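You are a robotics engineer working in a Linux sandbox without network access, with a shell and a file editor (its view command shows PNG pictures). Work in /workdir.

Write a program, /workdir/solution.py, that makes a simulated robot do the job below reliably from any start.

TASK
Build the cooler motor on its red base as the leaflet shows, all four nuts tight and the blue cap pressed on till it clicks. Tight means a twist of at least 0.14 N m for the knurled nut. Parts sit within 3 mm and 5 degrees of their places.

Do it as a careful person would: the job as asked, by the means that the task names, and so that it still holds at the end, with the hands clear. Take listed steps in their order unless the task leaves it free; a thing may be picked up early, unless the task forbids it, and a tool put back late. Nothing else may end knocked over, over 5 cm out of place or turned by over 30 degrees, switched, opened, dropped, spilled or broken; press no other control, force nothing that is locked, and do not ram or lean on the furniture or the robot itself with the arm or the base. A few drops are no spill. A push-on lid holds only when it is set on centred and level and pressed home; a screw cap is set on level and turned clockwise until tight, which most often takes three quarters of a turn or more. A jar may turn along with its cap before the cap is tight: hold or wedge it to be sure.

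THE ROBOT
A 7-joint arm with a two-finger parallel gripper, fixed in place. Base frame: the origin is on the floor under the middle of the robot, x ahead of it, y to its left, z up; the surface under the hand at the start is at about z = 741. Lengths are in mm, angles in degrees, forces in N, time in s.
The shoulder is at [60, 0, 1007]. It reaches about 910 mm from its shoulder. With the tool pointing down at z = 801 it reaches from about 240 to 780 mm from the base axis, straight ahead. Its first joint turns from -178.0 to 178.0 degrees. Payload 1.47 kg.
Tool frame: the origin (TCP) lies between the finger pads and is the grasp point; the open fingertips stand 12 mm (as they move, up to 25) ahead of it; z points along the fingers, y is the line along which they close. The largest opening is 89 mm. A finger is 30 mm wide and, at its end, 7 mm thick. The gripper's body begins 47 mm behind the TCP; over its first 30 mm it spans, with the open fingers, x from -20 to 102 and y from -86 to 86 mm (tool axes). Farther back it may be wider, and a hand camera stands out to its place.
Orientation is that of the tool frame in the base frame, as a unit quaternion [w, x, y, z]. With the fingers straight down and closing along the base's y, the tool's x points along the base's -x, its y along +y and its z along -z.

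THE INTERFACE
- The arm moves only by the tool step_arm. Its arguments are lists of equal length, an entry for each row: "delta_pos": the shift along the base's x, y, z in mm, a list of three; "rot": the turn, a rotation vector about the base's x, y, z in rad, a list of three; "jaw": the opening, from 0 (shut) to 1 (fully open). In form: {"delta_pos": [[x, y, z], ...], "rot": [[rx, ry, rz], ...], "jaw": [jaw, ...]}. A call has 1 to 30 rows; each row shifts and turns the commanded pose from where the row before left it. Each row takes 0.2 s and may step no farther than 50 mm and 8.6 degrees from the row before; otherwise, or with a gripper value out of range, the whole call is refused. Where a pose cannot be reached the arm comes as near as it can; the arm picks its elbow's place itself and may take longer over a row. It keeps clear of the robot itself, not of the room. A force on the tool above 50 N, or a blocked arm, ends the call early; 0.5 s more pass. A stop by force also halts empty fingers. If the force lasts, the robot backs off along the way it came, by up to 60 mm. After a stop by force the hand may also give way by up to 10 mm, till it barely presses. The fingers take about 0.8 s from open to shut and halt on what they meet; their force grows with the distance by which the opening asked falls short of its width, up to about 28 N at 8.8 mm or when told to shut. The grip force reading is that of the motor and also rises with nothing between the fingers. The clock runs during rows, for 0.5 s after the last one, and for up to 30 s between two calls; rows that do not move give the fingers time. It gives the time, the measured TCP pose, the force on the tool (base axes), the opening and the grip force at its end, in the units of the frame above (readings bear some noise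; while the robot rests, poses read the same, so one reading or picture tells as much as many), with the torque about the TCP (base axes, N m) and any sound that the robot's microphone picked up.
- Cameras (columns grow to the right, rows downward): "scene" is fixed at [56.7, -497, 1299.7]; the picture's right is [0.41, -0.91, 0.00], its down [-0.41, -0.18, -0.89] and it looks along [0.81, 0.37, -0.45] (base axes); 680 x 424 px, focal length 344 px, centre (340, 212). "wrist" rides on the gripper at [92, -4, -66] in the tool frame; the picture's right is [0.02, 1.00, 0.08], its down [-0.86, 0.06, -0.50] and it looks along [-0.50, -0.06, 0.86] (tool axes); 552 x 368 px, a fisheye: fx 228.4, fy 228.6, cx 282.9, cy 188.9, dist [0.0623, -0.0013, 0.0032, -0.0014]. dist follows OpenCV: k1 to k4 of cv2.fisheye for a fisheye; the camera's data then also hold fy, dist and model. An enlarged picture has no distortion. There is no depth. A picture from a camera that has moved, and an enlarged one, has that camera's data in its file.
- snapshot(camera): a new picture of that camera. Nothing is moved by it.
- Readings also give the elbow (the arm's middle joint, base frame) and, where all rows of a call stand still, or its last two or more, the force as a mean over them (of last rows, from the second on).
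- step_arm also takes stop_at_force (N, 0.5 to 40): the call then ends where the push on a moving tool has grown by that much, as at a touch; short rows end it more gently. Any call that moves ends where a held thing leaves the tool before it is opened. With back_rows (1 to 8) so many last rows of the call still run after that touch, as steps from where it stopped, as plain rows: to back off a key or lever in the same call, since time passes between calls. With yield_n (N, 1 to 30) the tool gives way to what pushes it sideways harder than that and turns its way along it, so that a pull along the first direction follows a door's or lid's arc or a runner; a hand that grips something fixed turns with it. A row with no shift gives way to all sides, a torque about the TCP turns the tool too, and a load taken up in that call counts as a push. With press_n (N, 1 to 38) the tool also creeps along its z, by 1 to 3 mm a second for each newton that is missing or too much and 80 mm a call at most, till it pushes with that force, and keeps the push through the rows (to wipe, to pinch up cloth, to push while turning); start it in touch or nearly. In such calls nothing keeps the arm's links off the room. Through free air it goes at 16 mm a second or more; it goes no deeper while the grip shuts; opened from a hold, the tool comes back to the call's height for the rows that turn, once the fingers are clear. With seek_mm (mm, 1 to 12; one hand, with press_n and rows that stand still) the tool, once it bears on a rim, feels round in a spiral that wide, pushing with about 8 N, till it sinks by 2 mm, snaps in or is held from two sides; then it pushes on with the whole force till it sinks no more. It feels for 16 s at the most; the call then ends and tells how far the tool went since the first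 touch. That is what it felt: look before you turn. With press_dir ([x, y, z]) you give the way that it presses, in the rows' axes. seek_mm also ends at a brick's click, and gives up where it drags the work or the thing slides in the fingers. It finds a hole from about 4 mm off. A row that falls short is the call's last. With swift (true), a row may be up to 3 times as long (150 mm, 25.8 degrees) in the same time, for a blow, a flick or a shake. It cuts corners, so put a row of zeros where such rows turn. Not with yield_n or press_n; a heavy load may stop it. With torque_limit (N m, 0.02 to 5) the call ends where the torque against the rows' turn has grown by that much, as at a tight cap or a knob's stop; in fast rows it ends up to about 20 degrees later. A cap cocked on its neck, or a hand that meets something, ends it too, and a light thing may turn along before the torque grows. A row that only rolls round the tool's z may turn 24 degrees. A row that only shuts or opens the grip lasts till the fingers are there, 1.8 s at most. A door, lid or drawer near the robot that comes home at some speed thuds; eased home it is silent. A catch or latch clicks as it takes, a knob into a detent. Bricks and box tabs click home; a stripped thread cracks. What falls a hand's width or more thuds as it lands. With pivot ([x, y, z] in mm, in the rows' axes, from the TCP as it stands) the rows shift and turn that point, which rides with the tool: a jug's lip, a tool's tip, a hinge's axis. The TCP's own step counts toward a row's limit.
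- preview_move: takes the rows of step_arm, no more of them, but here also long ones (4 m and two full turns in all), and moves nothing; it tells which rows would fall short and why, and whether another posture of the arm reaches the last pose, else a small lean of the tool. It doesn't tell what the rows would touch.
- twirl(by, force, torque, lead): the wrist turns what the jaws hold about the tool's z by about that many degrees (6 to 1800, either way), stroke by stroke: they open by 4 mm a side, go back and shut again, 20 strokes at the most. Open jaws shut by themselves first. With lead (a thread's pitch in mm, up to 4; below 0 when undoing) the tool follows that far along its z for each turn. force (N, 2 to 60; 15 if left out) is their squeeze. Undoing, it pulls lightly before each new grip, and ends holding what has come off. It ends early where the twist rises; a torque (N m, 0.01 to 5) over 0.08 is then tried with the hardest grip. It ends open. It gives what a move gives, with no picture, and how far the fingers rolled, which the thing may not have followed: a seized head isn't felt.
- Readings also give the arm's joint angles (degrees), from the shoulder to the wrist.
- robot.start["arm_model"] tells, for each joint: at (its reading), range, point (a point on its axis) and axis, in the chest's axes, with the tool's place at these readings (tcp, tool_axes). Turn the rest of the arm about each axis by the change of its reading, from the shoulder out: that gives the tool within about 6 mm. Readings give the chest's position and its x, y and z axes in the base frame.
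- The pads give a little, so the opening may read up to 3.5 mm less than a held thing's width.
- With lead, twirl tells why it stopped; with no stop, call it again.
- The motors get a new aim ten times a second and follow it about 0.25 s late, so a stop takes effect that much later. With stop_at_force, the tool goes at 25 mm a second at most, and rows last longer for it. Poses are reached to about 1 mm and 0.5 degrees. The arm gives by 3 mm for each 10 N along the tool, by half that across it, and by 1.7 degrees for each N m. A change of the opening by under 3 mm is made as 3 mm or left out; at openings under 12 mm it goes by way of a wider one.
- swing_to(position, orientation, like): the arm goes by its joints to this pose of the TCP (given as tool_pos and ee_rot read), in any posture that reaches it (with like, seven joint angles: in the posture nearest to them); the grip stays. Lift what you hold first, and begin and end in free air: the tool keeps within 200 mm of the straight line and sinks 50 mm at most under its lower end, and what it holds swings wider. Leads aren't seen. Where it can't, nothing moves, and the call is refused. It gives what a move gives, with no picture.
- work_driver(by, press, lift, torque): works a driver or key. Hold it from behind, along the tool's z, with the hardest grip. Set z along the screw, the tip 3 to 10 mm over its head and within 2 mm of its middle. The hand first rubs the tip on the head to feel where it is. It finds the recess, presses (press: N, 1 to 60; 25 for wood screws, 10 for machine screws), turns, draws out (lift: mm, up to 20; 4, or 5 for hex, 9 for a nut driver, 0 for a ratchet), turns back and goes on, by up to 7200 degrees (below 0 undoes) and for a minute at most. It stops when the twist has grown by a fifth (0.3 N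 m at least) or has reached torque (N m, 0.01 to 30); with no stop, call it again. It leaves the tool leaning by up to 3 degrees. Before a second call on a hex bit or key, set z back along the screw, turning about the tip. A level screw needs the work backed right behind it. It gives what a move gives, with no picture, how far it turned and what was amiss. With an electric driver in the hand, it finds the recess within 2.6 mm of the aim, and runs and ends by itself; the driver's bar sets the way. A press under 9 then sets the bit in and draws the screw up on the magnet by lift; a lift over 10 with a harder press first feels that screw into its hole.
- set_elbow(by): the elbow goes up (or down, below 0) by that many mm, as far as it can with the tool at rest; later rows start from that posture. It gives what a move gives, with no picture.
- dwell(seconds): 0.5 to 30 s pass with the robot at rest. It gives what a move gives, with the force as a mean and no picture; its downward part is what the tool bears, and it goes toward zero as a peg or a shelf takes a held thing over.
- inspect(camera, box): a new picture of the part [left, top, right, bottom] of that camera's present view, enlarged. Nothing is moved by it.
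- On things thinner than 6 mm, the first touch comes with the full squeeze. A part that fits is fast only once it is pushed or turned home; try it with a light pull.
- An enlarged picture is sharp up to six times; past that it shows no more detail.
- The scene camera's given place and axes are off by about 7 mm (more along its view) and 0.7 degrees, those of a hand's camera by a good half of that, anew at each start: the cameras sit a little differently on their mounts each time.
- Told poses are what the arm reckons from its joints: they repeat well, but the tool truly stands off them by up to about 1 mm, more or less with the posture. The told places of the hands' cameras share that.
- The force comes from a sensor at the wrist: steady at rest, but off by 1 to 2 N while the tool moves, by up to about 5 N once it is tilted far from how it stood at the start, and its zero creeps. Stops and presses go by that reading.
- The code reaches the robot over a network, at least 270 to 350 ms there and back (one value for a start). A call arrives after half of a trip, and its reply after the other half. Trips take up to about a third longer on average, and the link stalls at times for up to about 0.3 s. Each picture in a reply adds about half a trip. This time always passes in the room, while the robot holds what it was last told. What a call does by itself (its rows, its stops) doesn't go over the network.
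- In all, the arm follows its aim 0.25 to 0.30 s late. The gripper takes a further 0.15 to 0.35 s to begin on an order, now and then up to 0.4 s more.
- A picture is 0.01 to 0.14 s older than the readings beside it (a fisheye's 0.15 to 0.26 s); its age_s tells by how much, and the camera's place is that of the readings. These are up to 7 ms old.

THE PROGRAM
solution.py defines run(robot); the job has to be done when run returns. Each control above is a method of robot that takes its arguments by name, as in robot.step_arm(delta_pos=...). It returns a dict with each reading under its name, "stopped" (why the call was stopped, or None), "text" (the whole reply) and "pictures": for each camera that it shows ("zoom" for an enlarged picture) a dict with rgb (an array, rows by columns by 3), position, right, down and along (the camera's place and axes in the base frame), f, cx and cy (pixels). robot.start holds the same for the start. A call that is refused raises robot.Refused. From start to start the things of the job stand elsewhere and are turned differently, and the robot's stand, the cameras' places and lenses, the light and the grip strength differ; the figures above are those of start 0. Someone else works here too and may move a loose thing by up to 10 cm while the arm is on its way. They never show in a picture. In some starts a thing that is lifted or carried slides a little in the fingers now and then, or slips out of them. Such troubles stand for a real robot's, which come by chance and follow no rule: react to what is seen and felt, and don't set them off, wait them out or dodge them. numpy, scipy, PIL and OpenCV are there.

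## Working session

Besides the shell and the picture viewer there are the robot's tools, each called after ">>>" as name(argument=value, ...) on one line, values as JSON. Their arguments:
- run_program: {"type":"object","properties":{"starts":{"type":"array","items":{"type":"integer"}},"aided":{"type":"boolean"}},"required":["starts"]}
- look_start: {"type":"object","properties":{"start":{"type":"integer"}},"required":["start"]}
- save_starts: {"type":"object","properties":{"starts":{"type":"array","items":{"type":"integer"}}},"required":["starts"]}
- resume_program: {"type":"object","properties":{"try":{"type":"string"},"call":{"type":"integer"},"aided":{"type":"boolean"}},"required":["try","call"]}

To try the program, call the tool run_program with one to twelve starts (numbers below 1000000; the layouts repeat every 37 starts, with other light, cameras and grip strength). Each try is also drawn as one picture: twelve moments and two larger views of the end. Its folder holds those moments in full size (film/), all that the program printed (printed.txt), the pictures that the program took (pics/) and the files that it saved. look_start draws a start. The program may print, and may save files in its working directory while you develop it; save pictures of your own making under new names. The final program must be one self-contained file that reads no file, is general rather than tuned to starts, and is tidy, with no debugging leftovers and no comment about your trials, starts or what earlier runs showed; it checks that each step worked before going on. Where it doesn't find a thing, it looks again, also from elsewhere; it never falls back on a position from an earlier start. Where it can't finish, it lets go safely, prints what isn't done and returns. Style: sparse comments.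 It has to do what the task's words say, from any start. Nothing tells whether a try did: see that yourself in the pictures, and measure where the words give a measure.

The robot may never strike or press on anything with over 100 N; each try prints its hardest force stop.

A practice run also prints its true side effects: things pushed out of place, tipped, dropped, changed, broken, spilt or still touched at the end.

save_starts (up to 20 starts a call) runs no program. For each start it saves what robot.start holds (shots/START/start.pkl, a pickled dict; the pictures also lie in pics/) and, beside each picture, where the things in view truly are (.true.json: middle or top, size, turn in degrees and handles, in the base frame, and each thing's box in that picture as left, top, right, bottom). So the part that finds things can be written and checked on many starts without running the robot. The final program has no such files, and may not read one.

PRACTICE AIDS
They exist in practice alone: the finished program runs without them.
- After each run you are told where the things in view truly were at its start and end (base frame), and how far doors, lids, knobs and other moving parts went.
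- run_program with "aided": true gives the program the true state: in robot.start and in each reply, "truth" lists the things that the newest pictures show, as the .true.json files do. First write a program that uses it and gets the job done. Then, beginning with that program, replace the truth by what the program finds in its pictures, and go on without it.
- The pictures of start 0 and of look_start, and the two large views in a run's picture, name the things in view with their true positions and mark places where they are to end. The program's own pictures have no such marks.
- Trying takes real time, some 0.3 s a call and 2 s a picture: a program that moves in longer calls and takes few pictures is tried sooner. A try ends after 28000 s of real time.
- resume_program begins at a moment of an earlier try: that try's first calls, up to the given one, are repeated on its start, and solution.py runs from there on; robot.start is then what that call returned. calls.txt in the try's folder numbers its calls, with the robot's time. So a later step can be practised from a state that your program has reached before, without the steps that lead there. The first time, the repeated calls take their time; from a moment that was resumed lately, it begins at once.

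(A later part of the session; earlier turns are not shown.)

```bash
cd /workdir && ls && wc -l src/*.py dev/*.py && cat src/a_geom.py src/b_fit.py
```

```text
__pycache__
dev
pics
runs
shots
solution.py
src
start0
   98 src/a_geom.py
  229 src/b_fit.py
   65 src/c_shapes.py
  129 src/d_arm.py
  140 src/e_find.py
   66 src/f_room.py
  330 src/g_job.py
   21 dev/cal1.py
   39 dev/cal2.py
   29 dev/common.py
   24 dev/det1.py
   32 dev/dims.py
   37 dev/dims2.py
   18 dev/e1.py
   38 dev/e2.py
   23 dev/e3.py
   20 dev/e4.py
   20 dev/e5.py
   52 dev/lib0.py
   14 dev/mont.py
   42 dev/tail.py
 1466 total
"""Builds the cooler motor: finds the parts with the wrist camera and fits them in the leaflet's order."""
from collections import namedtuple
from functools import lru_cache

import cv2
import numpy as np
from scipy import ndimage
from scipy.optimize import least_squares
from scipy.spatial.transform import Rotation

UP = np.array([0.0, 0.0, 1.0])


class Trouble(Exception):
    """A step that did not work."""


# ---------------------------------------------------------------- geometry

def unit(v):
    return v / (np.linalg.norm(v, axis=-1, keepdims=True) + 1e-12)


def norm(v):
    return float(np.linalg.norm(v))


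def wrap(angle, period=360.0):
    return (angle + period / 2) % period - period / 2


def turn(axis, degrees):
    return Rotation.from_rotvec(np.radians(degrees) * np.asarray(axis, float)).as_matrix()


def from_rotvec(w):
    return Rotation.from_rotvec(w).as_matrix()


def rotvec(R):
    return Rotation.from_matrix(R).as_rotvec()


def heading(v):
    return float(np.degrees(np.arctan2(v[1], v[0])))


def along(degrees):
    return np.array([np.cos(np.radians(degrees)), np.sin(np.radians(degrees)), 0.0])


def at_height(p, z):
    return np.array([p[0], p[1], z], float)


def aligning(a, b):
    """The smallest rotation that takes direction a to direction b."""
    w = np.cross(a, b)
    return from_rotvec(unit(w) * np.arctan2(norm(w), a @ b))


def tool_axes(yaw, lean=0.0):
    """Fingers down with the camera towards yaw; lean swings the fingertips towards the camera's side."""
    return turn(UP, yaw) @ turn([0, 1, 0], -lean) @ np.diag([1.0, -1.0, -1.0])


class Pose:
    """Place, axes and scale of a thing."""

    def __init__(self, p, R=None, s=1.0):
        self.p = np.array(p, float)
        self.R = np.eye(3) if R is None else np.array(R, float)
        self.s = s

    def __call__(self, points):
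        return self.s * np.asarray(points, float) @ self.R.T + self.p

    def __matmul__(self, other):
        return Pose(self(other.p), self.R @ other.R, self.s * other.s)

    def inverse(self):
        return Pose(-self.R.T @ self.p / self.s, self.R.T, 1 / self.s)

    def shifted(self, d):
        return Pose(self.p + d, self.R, self.s)

    @property
    def yaw(self):
        return heading(self.R[:, 0])

    @property
    def tilt(self):
        return float(np.degrees(np.arccos(np.clip(self.R[2, 2], -1, 1))))


def upright(p, yaw=0.0, s=1.0):
    return Pose(p, turn(UP, yaw), s)


# ---------------------------------------------------------------- pictures and edge fitting

def sample(image, uv):
    uv = np.asarray(uv, np.float32)
    return cv2.remap(image, uv[..., 0], uv[..., 1], cv2.INTER_LINEAR, borderMode=cv2.BORDER_CONSTANT)


class View:
    """An enlarged wrist picture, with the pose of the tool and of the camera on it."""

    def __init__(self, picture, tool, mount, width):
        self.rgb = picture["rgb"].astype(np.float32)
        self.f = picture["f"]
        self.c = np.array([picture["cx"], picture["cy"]]) - 0.5
        self.tool, self.mount, self.width = tool, mount, width
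        self.slopes = {}

    @property
    def camera(self):
        return self.tool @ self.mount

    def project(self, points):
        q = self.camera.inverse()(points)
        return self.c + self.f * q[..., :2] / np.maximum(q[..., 2:], 1.0)

    def ray(self, uv):
        q = (np.asarray(uv, float) - self.c) / self.f
        return unit(np.concatenate([q, np.ones_like(q[..., :1])], -1)) @ self.camera.R.T

    def on_plane(self, uv, z):
        d, eye = self.ray(uv), self.camera.p
        return eye + d * (z - eye[2]) / np.minimum(d[..., 2:], -0.05)

    def pixels_per_mm(self, point):
        return self.f / max(self.camera.inverse()(point)[2], 1.0)

    def shows(self, points, margin=3):
        """Which points lie in the picture and not behind the hand."""
        uv = self.project(points)
        seen = np.all((uv > margin) & (uv < np.array(self.rgb.shape[1::-1]) - 1 - margin), axis=-1)
        local = self.tool.inverse()(points)
        for low, high in hand_boxes(self.width):
            seen &= ~behind_box(self.mount.p, local, low, high)
        return seen

    def slope(self, blur):
        blur = max(1.0, round(blur * 2) / 2)
        if blur not in self.slopes:
            soft = cv2.GaussianBlur(self.rgb, (0, 0), blur)
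            gx = cv2.Scharr(soft, cv2.CV_32F, 1, 0, scale=1 / 32)
            gy = cv2.Scharr(soft, cv2.CV_32F, 0, 1, scale=1 / 32)
            floor = (0.5 + 0.012 * soft.mean(2)) * 1.5 / np.hypot(blur, 1.1)
            strength = np.sqrt((gx * gx + gy * gy).mean(2) + floor ** 2)
            self.slopes[blur] = gx, gy, strength.astype(np.float32)
        return self.slopes[blur]

    def response(self, uv, normal, sign, blur):
        """The slope across edges at uv (edges by samples): as it is, and as a share of the whole slope."""
        gx, gy, strength = self.slope(blur)
        g = sample(gx, uv) * normal[:, None, :1] + sample(gy, uv) * normal[:, None, 1:]
        value = np.sqrt((g * g).mean(-1))
        wrong = np.einsum("ijk,ik->ij", g, sign) > 0
        value = np.where(wrong, -value, value)
        return value, value / np.maximum(sample(strength, uv), 0.1)


def behind_box(eye, points, low, high):
    d = points - eye
    d = np.where(np.abs(d) < 1e-9, 1e-9, d)
    a, b = (low - eye) / d, (high - eye) / d
    near, far = np.minimum(a, b).max(-1), np.maximum(a, b).min(-1)
    return (near < far) & (far > 0) & (near < 1)


def behind_cylinder(eye, points, x, y, r, z0, z1):
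    d = points - eye
    e = eye[:2] - (x, y)
    a, b = (d[:, :2] ** 2).sum(1) + 1e-9, d[:, :2] @ e
    disc = b * b - a * (e @ e - r * r)
    root = np.sqrt(np.maximum(disc, 0))
    dz = np.where(np.abs(d[:, 2]) < 1e-9, 1e-9, d[:, 2])
    t0, t1 = (z0 - eye[2]) / dz, (z1 - eye[2]) / dz
    near = np.maximum((-b - root) / a, np.minimum(t0, t1))
    far = np.minimum((-b + root) / a, np.maximum(t0, t1))
    return (disc > 0) & (near < far) & (far > 0) & (near < 1)


def finger_tip(width):
    """How far the fingertips stand ahead of the TCP at this opening."""
    return float(np.sqrt(55.0 ** 2 - (width / 2 - 8.9) ** 2) - 30.0)


def hand_boxes(width):
    """Pads, finger backs and linkage as boxes in the tool frame."""
    h, tip = width / 2, finger_tip(width)
    side = [(15.5, h, h + 7.5, tip - 41, tip), (9, h + 7, h + 15, tip - 41, tip - 6),
            (15.5, h + 2, h + 20, tip - 56, tip - 41), (8, h + 18, h + 33, tip - 66, tip - 50),
            (8, h + 18, min(h + 51, 88), -85, tip - 62)]
    return [(np.array([-x, min(k * y0, k * y1), z0]), np.array([x, max(k * y0, k * y1), z1]))
            for x, y0, y1, z0, z1 in side for k in (1, -1)]


# An edge's sign is the way that the colour changes from its outer to its inner side.
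BRIGHT, DARK, ANY = (1, 1, 1), (-1, -1, -1), (0, 0, 0)
RED, NOT_RED, BLUE = (1, -1, 0), (-1, 1, 0), (-1, 0, 1)


def ring(r, z, sign, at=(0, 0), n=40, arc=(0, 360)):
    """Edge samples are rows of point, tangent, outward direction and sign."""
    a = np.radians(arc[0] + (np.arange(n) + 0.5) * (arc[1] - arc[0]) / n)
    out = np.stack([np.cos(a), np.sin(a), 0 * a], 1)
    return np.hstack([out * r + (*at, z), np.cross(UP, out), out, np.tile(sign, (n, 1))])


def line(p, q, out, sign, n=10):
    p, q = np.array(p, float), np.array(q, float)
    t = (np.arange(n)[:, None] + 0.5) / n
    return np.hstack([p + t * (q - p), np.tile([*unit(q - p), *out, *sign], (n, 1))])


def repeated(count, *edges):
    edges = np.vstack(edges)
    return np.vstack([np.hstack([edges[:, i:i + 3] @ turn(UP, 360 * k / count).T for i in (0, 3, 6)]
                                + [edges[:, 9:]]) for k in range(count)])


class Shape:
    """Edges of a thing, cylinders whose outlines show (walls) and cylinders that hide edges (solids)."""

    def __init__(self, edges, walls=(), solids=()):
        self.edges, self.walls, self.solids = np.vstack(edges), list(walls), list(solids)
        self.middle = np.array([0, 0, np.median(self.edges[:, 2])])

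    def seen_in(self, view, pose):
        eye = pose.inverse()(view.camera.p)
        rows = [self.edges]
        for x, y, r, z0, z1, sign in self.walls:
            d = eye[:2] - (x, y)
            if norm(d) > r + 0.15 * abs(eye[2] - z1):
                for k in (1, -1):
                    out = along(heading(d) + k * np.degrees(np.arccos(r / norm(d))))
                    rows.append(line(out * r + (x, y, z0), out * r + (x, y, z1), out, sign))
        rows = np.vstack(rows)
        for x, y, r, z0, z1 in self.solids:
            rows = rows[~behind_cylinder(eye, rows[:, :3], x, y, r - 0.15, z0 + 0.15, z1 - 0.15)]
        total = max(len(rows), 1)
        rows = rows[view.shows(pose(rows[:, :3] + 0.4 * rows[:, 6:9]))]
        points = pose(rows[:, :3])
        uv = view.project(points)
        tangent = unit(view.project(points + 0.1 * rows[:, 3:6] @ pose.R.T) - uv)
        normal = np.stack([-tangent[:, 1], tangent[:, 0]], 1)
        outward = view.project(points + 0.1 * rows[:, 6:9] @ pose.R.T) - uv
        normal *= np.where((normal * outward).sum(1) < 0, -1, 1)[:, None]
        return points, uv, normal.astype(np.float32), rows[:, 9:].astype(np.float32), len(rows) / total


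def search(view, shape, poses, reach):
    """The best of these poses, each also shifted in the picture by up to reach mm, and its score."""
    best = -1.0, poses[0]
    for pose in poses:
        middle = pose(shape.middle)
        span = reach * view.pixels_per_mm(middle)
        step = max(1.5, span / 20)
        _, uv, normal, sign, share = shape.seen_in(view, pose)
        if len(uv) < 8:
            continue
        grid = np.arange(-int(span / step), int(span / step) + 1) * step
        shifts = np.stack(np.meshgrid(grid, grid), -1).reshape(-1, 2)
        scores = view.response(uv[:, None] + shifts, normal, sign, 0.6 * step)[1].mean(0) * min(1, share / 0.5)
        k = int(scores.argmax())
        if scores[k] > best[0]:
            found = view.on_plane(view.project(middle) + shifts[k], middle[2])
            best = float(scores[k]), pose.shifted(found - middle)
    return best


def edge_offsets(view, uv, normal, sign, reach):
    """For each edge sample, how many pixels along its normal the picture's edge lies, and how clear it is."""
    t = np.linspace(-reach, reach, 2 * int(min(reach * 2, 14)) + 1)
    value, share = view.response(uv[:, None] + t[:, None] * normal[:, None], normal, sign, reach / 6)
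    peak = (value[:, 1:-1] >= value[:, :-2]) & (value[:, 1:-1] > value[:, 2:]) & (value[:, 1:-1] > 0)
    merit = np.sqrt(np.abs(value)) * share ** 2 * np.exp(-(t / reach) ** 2)
    k = (merit[:, 1:-1] * peak).argmax(1) + 1
    i = np.arange(len(uv))
    a, b, c = value[i, k - 1], value[i, k], value[i, k + 1]
    fine = np.clip(0.5 * (a - c) / np.minimum(a - 2 * b + c, -1e-6), -1, 1)
    return t[k] + fine * (t[1] - t[0]), peak[i, k - 1] * np.clip(share[i, k], 0, 1) ** 4


def fit(views, shape, start, sigma, frame=np.eye(3), reach=1.0):
    """Moves the shape onto the pictures' edges. sigma limits shift (mm), turn (degrees) and scale, in frame's axes.

    The pose that comes back has a score: the share of its visible edges that were found.
    """
    sigma = np.maximum(np.array(sigma, float) * [1, 1, 1, *np.radians([1, 1, 1]), 1], 1e-7)
    pose, total = Pose(start.p, start.R, start.s), np.zeros(7)
    pose.score = pose.share = 0.0
    for scale in (1, 1, 0.6, 0.35, 0.2, 0.1, 0):
        middle = pose(shape.middle)
        rows, errors, weights, limits, shares = [], [], [], [], []
        for view in views:
            points, uv, normal, sign, share = shape.seen_in(view, pose)
            shares.append(share)
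            if len(uv) < 8:
                continue
            density = view.pixels_per_mm(middle)
            window = max(2.5, 0.3 * density, reach * scale * density)
            error, weight = edge_offsets(view, uv, normal, sign, window)
            g = np.stack([((view.project(points + 0.1 * e) - uv) * normal).sum(1) * 10 for e in np.eye(3)], 1)
            arm = points - middle
            rows.append(np.hstack([g @ frame, np.cross(arm, g) @ frame, (g * arm).sum(1, keepdims=True)]))
            errors.append(error), weights.append(weight), limits.append(np.full(len(uv), window))
        if not rows:
            return pose
        J, error, weight, window = np.vstack(rows) * sigma, *map(np.concatenate, (errors, weights, limits))
        x = np.zeros(7)
        for soft in (0.6, 0.3, 0.2, 0.2):
            w = weight / (1 + ((error - J @ x) / (soft * window)) ** 2) ** 2
            x = np.linalg.solve(J.T @ (J * w[:, None]) + np.eye(7), J.T @ (w * error) - total)
        left = (error - J @ x) / window
        total += x
        x *= sigma
        R, s = from_rotvec(frame @ x[3:6]) @ pose.R, pose.s * (1 + x[6])
        pose = Pose(middle + frame @ x[:3] - s * R @ shape.middle, R, s)
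        pose.score = float(np.mean(np.sqrt(weight) * np.exp(-(left / 0.55) ** 2)))
        pose.share = float(np.mean(shares))
    return pose
```

```bash
cd /workdir && cat src/c_shapes.py src/d_arm.py
```

```text
# ---------------------------------------------------------------- the parts, in mm at scale 1

PITCH = 32.0
STUD_TOP = 103.8
CORNERS = [(PITCH, PITCH), (-PITCH, PITCH), (-PITCH, -PITCH), (PITCH, -PITCH)]
DIAGONAL, ACROSS = along(45), along(135)

PLATE_EDGES = repeated(4, line((59.7, -44, 12.3), (59.7, 44, 12.3), (1, 0, 0), RED, 16),
                       ring(15.2, 12.3, RED, (44.5, 44.5), 4, (0, 90)))
STUD_TIPS = repeated(4, ring(1.9, STUD_TOP, BRIGHT, CORNERS[0], 16))

SHAPES = {
    "plate": Shape([PLATE_EDGES, ring(16.6, 26.1, DARK, n=30), ring(19.85, 25.6, BRIGHT, n=30)]),
    "base": Shape([PLATE_EDGES, STUD_TIPS, ring(16.6, 26.1, DARK), ring(19.85, 25.6, BRIGHT)]),
    "stud": Shape([ring(1.9, 0, BRIGHT), ring(2.9, -1.5, ANY, n=16)], [(0, 0, 2.9, -14, -2, ANY)], [(0, 0, 1.9, -9, 0)]),
    "shaft": Shape([ring(4.33, 0, BRIGHT), ring(5.85, -1.5, ANY, n=20)], [(0, 0, 5.85, -10, -2, ANY)], [(0, 0, 4.33, -9, 0)]),
    "stand": Shape([ring(33.3, 17.9, RED, n=60), ring(8.6, 17.9, DARK, n=16)]),
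    "board": Shape([repeated(2, line((45.7, -85, 9.5), (45.7, 85, 9.5), (1, 0, 0), RED, 30),
                             line((-45, 85.3, 9.5), (45, 85.3, 9.5), (0, 1, 0), RED, 20))]),
    "bearing": Shape([ring(12.95, 9.75, DARK, n=60), ring(8.6, 9.75, BRIGHT), ring(6.0, 8.3, DARK, n=24),
                      ring(15.5, 8.6, BRIGHT, n=24)]),
    "spacer": Shape([ring(3.25, 25.8, DARK), ring(6.15, 26.1, BRIGHT)], [(0, 0, 6.25, 1, 25, ANY)]),
    "stator": Shape([repeated(4, ring(3.55, 29.0, DARK, CORNERS[0], 20)),
                     repeated(4, line((40.2, -31, 29.0), (40.2, 31, 29.0), (1, 0, 0), BRIGHT, 14)),
                     repeated(4, ring(8.7, 29.0, BRIGHT, (31.5, 31.5), 4, (0, 90)))],
                    solids=[(0, 0, 36.5, 29, 38)]),
    "rotor": Shape([ring(4.33, 128, BRIGHT), ring(20.2, 40.6, BRIGHT, n=60)],
                   [(0, 0, 5.85, 42, 125, ANY), (0, 0, 22.4, 19, 35, ANY)], [(0, 0, 5.85, 40, 126)]),
    "bracket": Shape([repeated(4, ring(3.5, 4.8, NOT_RED, CORNERS[0], 16)),
                      repeated(4, ring(8.4, 5.5, RED, CORNERS[0], 14, (-60, 150))),
                      repeated(4, *[line(22 * DIAGONAL + k * 6.95 * ACROSS + 5.5 * UP,
                                         38 * DIAGONAL + k * 6.95 * ACROSS + 5.5 * UP, k * ACROSS, RED, 5) for k in (1, -1)]),
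                      ring(16.85, 13.5, DARK), ring(20.05, 13.1, RED)], solids=[(0, 0, 20.2, 5, 13)]),
    "nut": Shape([ring(8.8, 11.85, BRIGHT, n=50), ring(3.25, 11.0, DARK, n=24)]),
    "sleeve": Shape([ring(6.3, 16.75, DARK), ring(9.2, 16.8, ANY), ring(9.2, 0.2, DARK)],
                    [(0, 0, 9.2, 1, 16, DARK)], [(0, 0, 9.2, 0, 16)]),
    "fan": Shape([ring(6.0, 20.1, DARK), ring(49.9, 2.5, BRIGHT, n=64), ring(14.3, 20.7, BRIGHT),
                  repeated(8, *[line((20, k * 1.05, 10.5), (48, k * 1.05, 10.5), (0, k, 0), BRIGHT, 4) for k in (1, -1)])]),
    "cap": Shape([ring(9.1, 15.6, BRIGHT), ring(10.7, 11.5, ANY), ring(10.6, 0.4, BLUE)],
                 [(0, 0, 10.7, 1, 11, BLUE)], [(0, 0, 10.6, 0, 11.5), (0, 0, 9.1, 0, 15.6)]),
}


# width: where it is gripped; grip: the fingertips' height on it; period: its symmetry, 0 if it is round.
Part = namedtuple("Part", "count radius height width grip period")
PARTS = {
    "board": Part(1, 97, 20, 0, 0, 180),
    "stand": Part(1, 33.5, 18, 0, 0, 0),
    "fan": Part(1, 50, 20.8, 29, 12, 45),
    "stator": Part(1, 54, 41, 80.4, 11, 90),
    "bracket": Part(1, 54, 13.6, 40.4, 7, 90),
    "rotor": Part(1, 22.5, 128, 11.7, 93, 0),
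    "bearing": Part(2, 15.3, 9.75, 30.5, 4, 0),
    "nut": Part(4, 10, 11.85, 19.6, 4.5, 0),
    "cap": Part(1, 10.7, 18, 21.4, 3, 0),
    "spacer": Part(8, 6.3, 26.6, 12.5, 13.5, 0),
    "sleeve": Part(1, 9.2, 17.3, 18.4, 6, 0),
}
BOARD_TOP = 9.6

# Heights of the fitted parts' undersides above the underside of the base.
LEVELS = {"lower bearing": 19.6, "lower spacer": 12.7, "stator": 27.3, "rotor": 18.0, "upper spacer": 56.3,
          "bracket": 82.9, "upper bearing": 88.7, "nut": 88.7, "sleeve": 98.4, "fan": 115.7, "cap": 136.5}


# ---------------------------------------------------------------- the arm

SHOULDER = np.array([60.0, 0.0, 1007.0])
FULL_OPEN = 88.7


def azimuth(p):
    return heading(p - SHOULDER)


def stretch(p, R):
    """How far the wrist is from the shoulder at this tool pose; the straight arm measures 649 mm."""
    d = p - 247 * R[:, 2] - SHOULDER
    axial = d @ R[:, 2]
    return float(np.hypot(axial, norm(d - axial * R[:, 2]) - 76))


def lean_and_yaw(pose):
    lean = aligning(-UP, pose.R[:, 2])
    outward = azimuth(pose.p)
    return rotvec(lean), outward + wrap(heading(lean.T @ pose.R[:, 0]) - outward)


def camera_pose(picture):
    axes = np.array([picture["right"], picture["down"], picture["along"]]).T
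    return Pose(picture["position"], Rotation.from_matrix(axes).as_matrix())


class Arm:
    def __init__(self, robot):
        self.robot = robot
        self.read(robot.start)
        self.aim, self.samples = self.tool, 1
        self.jaw = min(1.0, self.width / FULL_OPEN)
        self.lens = robot.snapshot(camera="wrist")["pictures"]["wrist"]
        self.told_mount = self.mount = self.tool.inverse() @ camera_pose(self.lens)

    def read(self, reply):
        w, x, y, z = reply["ee_rot"]
        self.tool = Pose(reply["tool_pos"], Rotation.from_quat([x, y, z, w]).as_matrix())
        self.width = reply["grip_width"]
        self.force = np.array(reply["wrist_force"], float)
        self.reply = reply
        return reply

    def lost_aim(self):
        self.aim, self.samples = self.tool, 0

    def rows(self, poses, **options):
        """Runs through the poses; the aim is kept in step with where the arm lands on average."""
        for i in range(0, len(poses), 30):
            chain = [self.aim] + poses[i:i + 30]
            reply = self.read(self.robot.step_arm(
                delta_pos=[(b.p - a.p).tolist() for a, b in zip(chain, chain[1:])],
                rot=[rotvec(b.R @ a.R.T).round(7).tolist() for a, b in zip(chain, chain[1:])],
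                jaw=[self.jaw] * (len(chain) - 1), **options))
            self.aim = chain[-1]
            if reply["stopped"] or "press_n" in options or norm(self.tool.p - self.aim.p) > 5:
                self.lost_aim()
                break
            if not options and norm(chain[-1].p - chain[0].p) > 2:
                self.samples = min(self.samples + 1, 6)
                self.aim = Pose(self.aim.p + (self.tool.p - self.aim.p) / self.samples,
                                from_rotvec(rotvec(self.tool.R @ self.aim.R.T) / self.samples) @ self.aim.R)
        return reply

    def path(self, p, R, step, ease=True):
        start, goal = self.aim, Pose(p, self.aim.R if R is None else R)
        (lean0, yaw0), (lean1, yaw1) = lean_and_yaw(start), lean_and_yaw(goal)
        rows = max(norm(goal.p - start.p) / step, np.hypot(yaw1 - yaw0, np.degrees(norm(lean1 - lean0))) / 7, 0.01)
        speeds = np.ones(int(np.ceil(rows)))
        if ease and rows * step > 8:
            speeds = np.r_[0.3, 0.7, np.ones(int(np.ceil(max(rows - 2, 0)))), 0.65, 0.3, 0.05]
        return [Pose(start.p + t * (goal.p - start.p),
                     from_rotvec(lean0 + t * (lean1 - lean0)) @ tool_axes(yaw0 + t * (yaw1 - yaw0)))
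                for t in np.cumsum(speeds) / speeds.sum()]

    def go(self, p, R=None, step=45):
        """A straight move through free air."""
        poses = self.path(p, R, step)
        reply = self.rows(poses + poses[-1:])
        if norm(self.tool.p - p) > 6:
            raise Trouble(f"the arm stopped on its way: {reply['stopped'] or 'out of reach'}")

    def feel(self, p, force, step=4.0):
        """A slow move that ends at a touch; tells whether it did."""
        poses = self.path(p, None, step, ease=False)
        return bool(self.rows(poses, stop_at_force=force)["stopped"])

    def rise(self, z, step=45):
        if z > self.aim.p[2] + 1:
            self.go(at_height(self.aim.p, z), step=step)

    def grip(self, width):
        self.jaw = float(np.clip(width / FULL_OPEN, 0, 1))
        self.rows([self.aim] * 2)
        return self.width

    def weigh(self):
        self.read(self.robot.dwell(seconds=0.5))
        return self.force

    def unwind(self, p, R):
        """Goes by the joints into the plain posture, with the elbow up."""
        outward = azimuth(p)
        x, y, z, w = Rotation.from_matrix(R).as_quat().tolist()
        like = [outward, 20, 0, 90, 0, 70, outward - lean_and_yaw(Pose(p, R))[1]]
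        self.read(self.robot.swing_to(position=np.asarray(p, float).tolist(), orientation=[w, x, y, z], like=like))
        self.aim, self.samples = Pose(p, R), 3
        if self.reply["stopped"] or norm(self.tool.p - p) > 3:
            self.lost_aim()

    def look(self, point, radius):
        """An enlarged picture of a ball round the point."""
        lens = self.lens
        centre = (self.tool @ self.mount).inverse()(point)
        side = aligning(UP, unit(centre))
        q = centre + radius * np.array([along(a) for a in range(0, 360, 30)]) @ side.T
        theta = np.arctan2(np.hypot(q[:, 0], q[:, 1]), q[:, 2])
        bent = theta * (1 + sum(k * theta ** (2 * i + 2) for i, k in enumerate(lens["dist"])))
        uv = unit(q[:, :2]) * bent[:, None] * (lens["f"], lens["fy"]) + (lens["cx"], lens["cy"])
        size = np.array(lens["rgb"].shape[1::-1])
        low = np.clip(uv.min(0), 0, size - 24)
        high = np.clip(uv.max(0), low + 24, size)
        reply = self.robot.inspect(camera="wrist", box=[int(round(v)) for v in (*low, *high)])
        picture = reply["pictures"]["zoom"]
        return View(picture, camera_pose(picture) @ self.told_mount.inverse(), self.mount, self.width)
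```

```bash
cd /workdir && cat src/e_find.py src/f_room.py
```

```text
# ---------------------------------------------------------------- finding things

def top_view(view, z, step):
    """The picture as seen from straight above at height z, the place of each of its pixels, and which are seen."""
    corners = view.on_plane(np.array([[0, 0], [0, 1], [1, 0], [1, 1]]) * view.rgb.shape[1::-1], z)
    low, high = corners.min(0), corners.max(0)
    x, y = np.meshgrid(np.arange(low[0], high[0], step), np.arange(low[1], high[1], step))
    points = np.stack([x, y, np.full_like(x, z)], -1)
    shrink = step * view.pixels_per_mm(corners.mean(0))
    image = sample(cv2.GaussianBlur(view.rgb, (0, 0), max(0.8 * shrink, 0.8)), view.project(points))
    return image, points, ndimage.binary_erosion(view.shows(points), iterations=2)


def scan(view, shape, poses, step, count):
    """Likely places of the shape anywhere in the picture, as (score, pose); poses give its height and turns."""
    level = poses[0](shape.middle)[2]
    image, points, seen = top_view(view, level, step)
    slope = np.stack([cv2.Scharr(image, cv2.CV_32F, 1 - k, k, scale=1 / 32) for k in (0, 1)]) * seen[..., None]
    floor = 1.0 + 0.025 * image.mean(2)
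    fields = {}
    for sign in {tuple(row) for row in shape.edges[:, 9:]} | {wall[5] for wall in shape.walls}:
        gx, gy = slope @ unit(np.array(sign if any(sign) else BRIGHT, np.float32))
        size = np.sqrt(gx * gx + gy * gy + floor ** 2)
        gx, gy = gx / size, gy / size
        fields[sign] = (-gx, -gy) if any(sign) else (gx * gx - gy * gy, 2 * gx * gy)
    centre = view.on_plane(np.array(view.rgb.shape[1::-1]) / 2, level)
    best, which = np.zeros(seen.shape, np.float32), np.zeros(seen.shape, int)
    for k, pose in enumerate(poses):
        _, uv, normal, signs, _ = shape.seen_in(view, pose.shifted(centre - pose(shape.middle)))
        if len(uv) < 8:
            continue
        flat = view.on_plane(uv, level)
        tx, ty = unit(view.on_plane(uv + normal[:, ::-1] * (1, -1), level) - flat)[:, :2].T
        nx, ny = ty, -tx
        cells = np.round((flat - centre)[:, :2] / step).astype(int)
        half = np.abs(cells).max()
        score = np.zeros_like(best)
        for sign, pair in fields.items():
            mine = (signs == sign).all(1)
            for field, weight in zip(pair, (nx, ny) if any(sign) else (nx * nx - ny * ny, 2 * nx * ny)):
                kernel = np.zeros((2 * half + 1,) * 2, np.float32)
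                np.add.at(kernel, (cells[mine, 1] + half, cells[mine, 0] + half), weight[mine] / len(uv))
                score += cv2.filter2D(field, -1, kernel, borderType=cv2.BORDER_CONSTANT)
        which[score > best] = k
        best = np.maximum(best, score)
    peaks = np.argwhere((best == ndimage.maximum_filter(best, 13)) & (best > 0.2))
    found = []
    for i, j in sorted(peaks, key=lambda ij: -best[tuple(ij)])[:count]:
        pose = poses[which[i, j]]
        found.append((float(best[i, j]), pose.shifted(points[i, j] - pose(shape.middle))))
    return found


def calibrate(views, base):
    """The camera's true mount and the base's pose and scale, from pictures of the base from several sides."""
    told = views[0].mount
    marks = np.array([(k * x, k * y, z) for x, y in CORNERS for k, z in ((1.7, 12.3), (1, STUD_TOP))])

    def unpack(x):
        return told @ Pose(x[:3], from_rotvec(np.radians(x[3:6]))), upright(x[6:9], x[9], x[10] / 100)

    def misfit(x, seen):
        mount, pose = unpack(x)
        rest = [x[:3] / 4, x[3:6] / 0.4]
        for view, points, rays in seen:
            q = (view.tool @ mount).inverse()(pose(points))
            rest.append(np.cross(q, rays).ravel() / 0.2)
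        return np.concatenate(rest)

    x = np.r_[np.zeros(6), base.p, base.yaw, 100 * base.s]
    for name, points, reach in (("plate", marks[::2], 20), ("base", marks, 3), ("base", marks, 1)):
        seen = []
        for view in views:
            sizes = (0.94, 0.96, 0.98, 1, 1.02, 1.04, 1.06) if name == "plate" else (1,)
            _, pose = search(view, SHAPES[name], [Pose(base.p, base.R, base.s * k) for k in sizes], reach)
            pose = fit([view], SHAPES[name], pose, [3, 3, 3, 0.5, 0.5, 2, 0], reach=min(reach, 2.5))
            if pose.score > 0.45:
                seen.append((view, points, unit(view.camera.inverse()(pose(points)))))
        if len(seen) < 4:
            raise Trouble("the base does not show well enough to calibrate the camera")
        result = least_squares(misfit, x, args=(seen,), loss="soft_l1")
        x = result.x
        mount, base = unpack(x)
        for view in views:
            view.mount = mount
    return mount, base, 0.2 * float(np.sqrt(np.mean(result.fun[6:] ** 2)))


def colour(view, pose, r, z):
    points = pose(ring(r, z, ANY)[:, :3])
    points = points[view.shows(points)]
    if not len(points):
        return np.ones(3)
    return np.median(sample(view.rgb, view.project(points)[None])[0], axis=0) + 4


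def colour_fits(view, kind, pose):
    """Whether the thing's colour, set against that of the table, suits its kind."""
    table = np.median(view.rgb[::8, ::8].reshape(-1, 3), axis=0) + 4
    probe = {"plate": (50, 12), "bracket": (18.5, 13.5), "nut": (6.5, 11.8), "cap": (6, 16), "sleeve": (6, 16)}
    if kind not in probe:
        return True
    r, g, b = colour(view, pose, *probe[kind])
    if kind == "nut":
        return (r + g) / 2 > 1.12 * b or b > 215
    if kind == "cap":
        return b > 1.35 * r
    if kind == "sleeve":
        return g < 0.9 * colour(view, pose, 22, 0)[1] and g < table[1]
    return r > 1.3 * g


def find_leaflet(views, z):
    """The two ends of the leaflet's foot: the longest straight step from table to paper."""
    step = 2.0
    x, y = np.meshgrid(np.arange(600, 1100, step), np.arange(-520, 520, step), indexing="ij")
    points = np.stack([x, y, np.full_like(x, z)], -1)
    light, nearest = np.full(x.shape, np.nan, np.float32), np.full(x.shape, np.inf)
    for view in views:
        distance = np.linalg.norm(points - view.camera.p, axis=-1)
        better = view.shows(points) & (distance < nearest)
        light[better] = np.log(sample(view.rgb, view.project(points)).min(-1) + 10)[better]
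        nearest[better] = distance[better]
    light = ndimage.median_filter(light, 3)
    longest, ends = 250 / step, None
    u, v = np.meshgrid(np.arange(-160, 160, step), np.arange(-480, 480, step), indexing="ij")
    for yaw in np.arange(-45, 45, 1.0):
        grid = np.array([830, 0, z]) + u[..., None] * along(yaw) + v[..., None] * along(yaw + 90)
        image = ndimage.map_coordinates(light, [(grid[..., 0] - 600) / step, (grid[..., 1] + 520) / step],
                                        order=0, cval=np.nan)
        rises = np.minimum(image[7:-2], image[9:]) - np.maximum(image[3:-6], image[:-9]) > 0.25
        rises = ndimage.binary_closing(rises, np.ones((1, 8)))
        runs, count = ndimage.label(rises, [[0, 0, 0], [1, 1, 1], [0, 0, 0]])
        for rows, columns in ndimage.find_objects(runs):
            if columns.stop - columns.start > longest:
                longest = columns.stop - columns.start
                ends = grid[rows.start + 5, [columns.start, columns.stop - 1]]
    return ends


# ---------------------------------------------------------------- room for the hand

def box_points(low, high, step):
    axes = [np.linspace(a, b, int(np.ceil((b - a) / step)) + 1) for a, b in zip(low, high)]
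    points = np.stack(np.meshgrid(*axes), -1).reshape(-1, 3)
    return points[((points == low) | (points == high)).any(1)]


@lru_cache(maxsize=64)
def hand_points(width):
    body = [((-25, -52, -85), (25, 52, -48)), ((-38, -50, -155), (38, 50, -85)), ((-58, -18, -123), (-33, 18, -84))]
    return np.vstack([box_points(low, high, 8) for low, high in hand_boxes(width)]
                     + [box_points(np.array(low, float), np.array(high, float), 13) for low, high in body])


def hand_balls(tool, width, mount):
    """The hand, its camera and the forearm as rows of centre and radius."""
    hand = tool(hand_points(round(width)))
    housing = mount([0, 0, -13])
    balls = [(*tool(housing), 20), (*tool([0, 0, -175]), 48)]
    balls += [(*tool(housing + t * (np.array([35, 0, -125]) - housing)), 11) for t in (0.35, 0.6, 0.85)]
    flange = tool([0, 0, -247])
    inward = SHOULDER - flange
    wrist = flange + 76 * unit(inward - (inward @ tool.R[:, 2]) * tool.R[:, 2])
    balls += [(*flange, 55), (*wrist, 62), (*tool([0, 0, -210]), 46)]
    balls += [(*(wrist + k * unit(SHOULDER - wrist)), 58) for k in (60, 120, 180)]
    return np.vstack([np.c_[hand, np.zeros(len(hand))], balls])


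def clearance(balls, columns):
    """The smallest gap between balls and columns that stand on the table (rows of x, y, radius and top)."""
    columns = columns[columns[:, 3] > (balls[:, 2] - balls[:, 3]).min() - 40]
    if not len(columns):
        return 40.0
    side = np.hypot(balls[:, :1] - columns[:, 0], balls[:, 1:2] - columns[:, 1]) - columns[:, 2]
    over = balls[:, 2:3] - columns[:, 3]
    gap = np.where((side > 0) & (over > 0), np.hypot(side, over), np.maximum(side, over))
    return float(min(40.0, (gap - balls[:, 3:]).min()))


def columns_of(kind, pose):
    part = PARTS[kind]
    if pose.tilt > 20:
        radii = [(z, 7 if kind == "rotor" and not 12 < z < 45 else part.radius)
                 for z in np.linspace(0, part.height, int(part.height / 8) + 2)]
        return [(*pose([0, 0, z])[:2], r * pose.s, pose([0, 0, z])[2] + r * pose.s) for z, r in radii]
    local = {
        "board": [(x, y, 12, 10) for x in np.linspace(-36, 36, 5) for y in np.linspace(-76, 76, 10)]
                 + [(x, y, 4, 20) for x in (-23.5, 23.5) for y in (-63, -21, 21, 63)],
        "rotor": [(0, 0, 22.5, 41), (0, 0, 7, 128)],
        "fan": [(0, 0, 50, 10.5), (0, 0, 15, 21)],
        "stator": [(0, 0, 41, 41)] + [(x * 0.75, y * 0.75, 20, 29) for x, y in CORNERS],
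        "bracket": [(0, 0, 21, 14)] + [(x * k, y * k, 9, 6) for x, y in CORNERS for k in (0.65, 1)],
    }.get(kind, [(0, 0, part.radius, part.height)])
    return [(*pose([x, y, z])[:2], r * pose.s, pose([x, y, z])[2]) for x, y, r, z in local]


def leaflet_columns(ends):
    """The card leans back by about 30 degrees from its foot."""
    if ends is None:
        return []
    back = np.cross(unit(ends[1] - ends[0]), UP)
    return [(*(foot + (d + 12) * back)[:2], 16, foot[2] + 1.8 * d + 25)
            for foot in np.linspace(*ends, 22) for d in range(0, 160, 15)]
```

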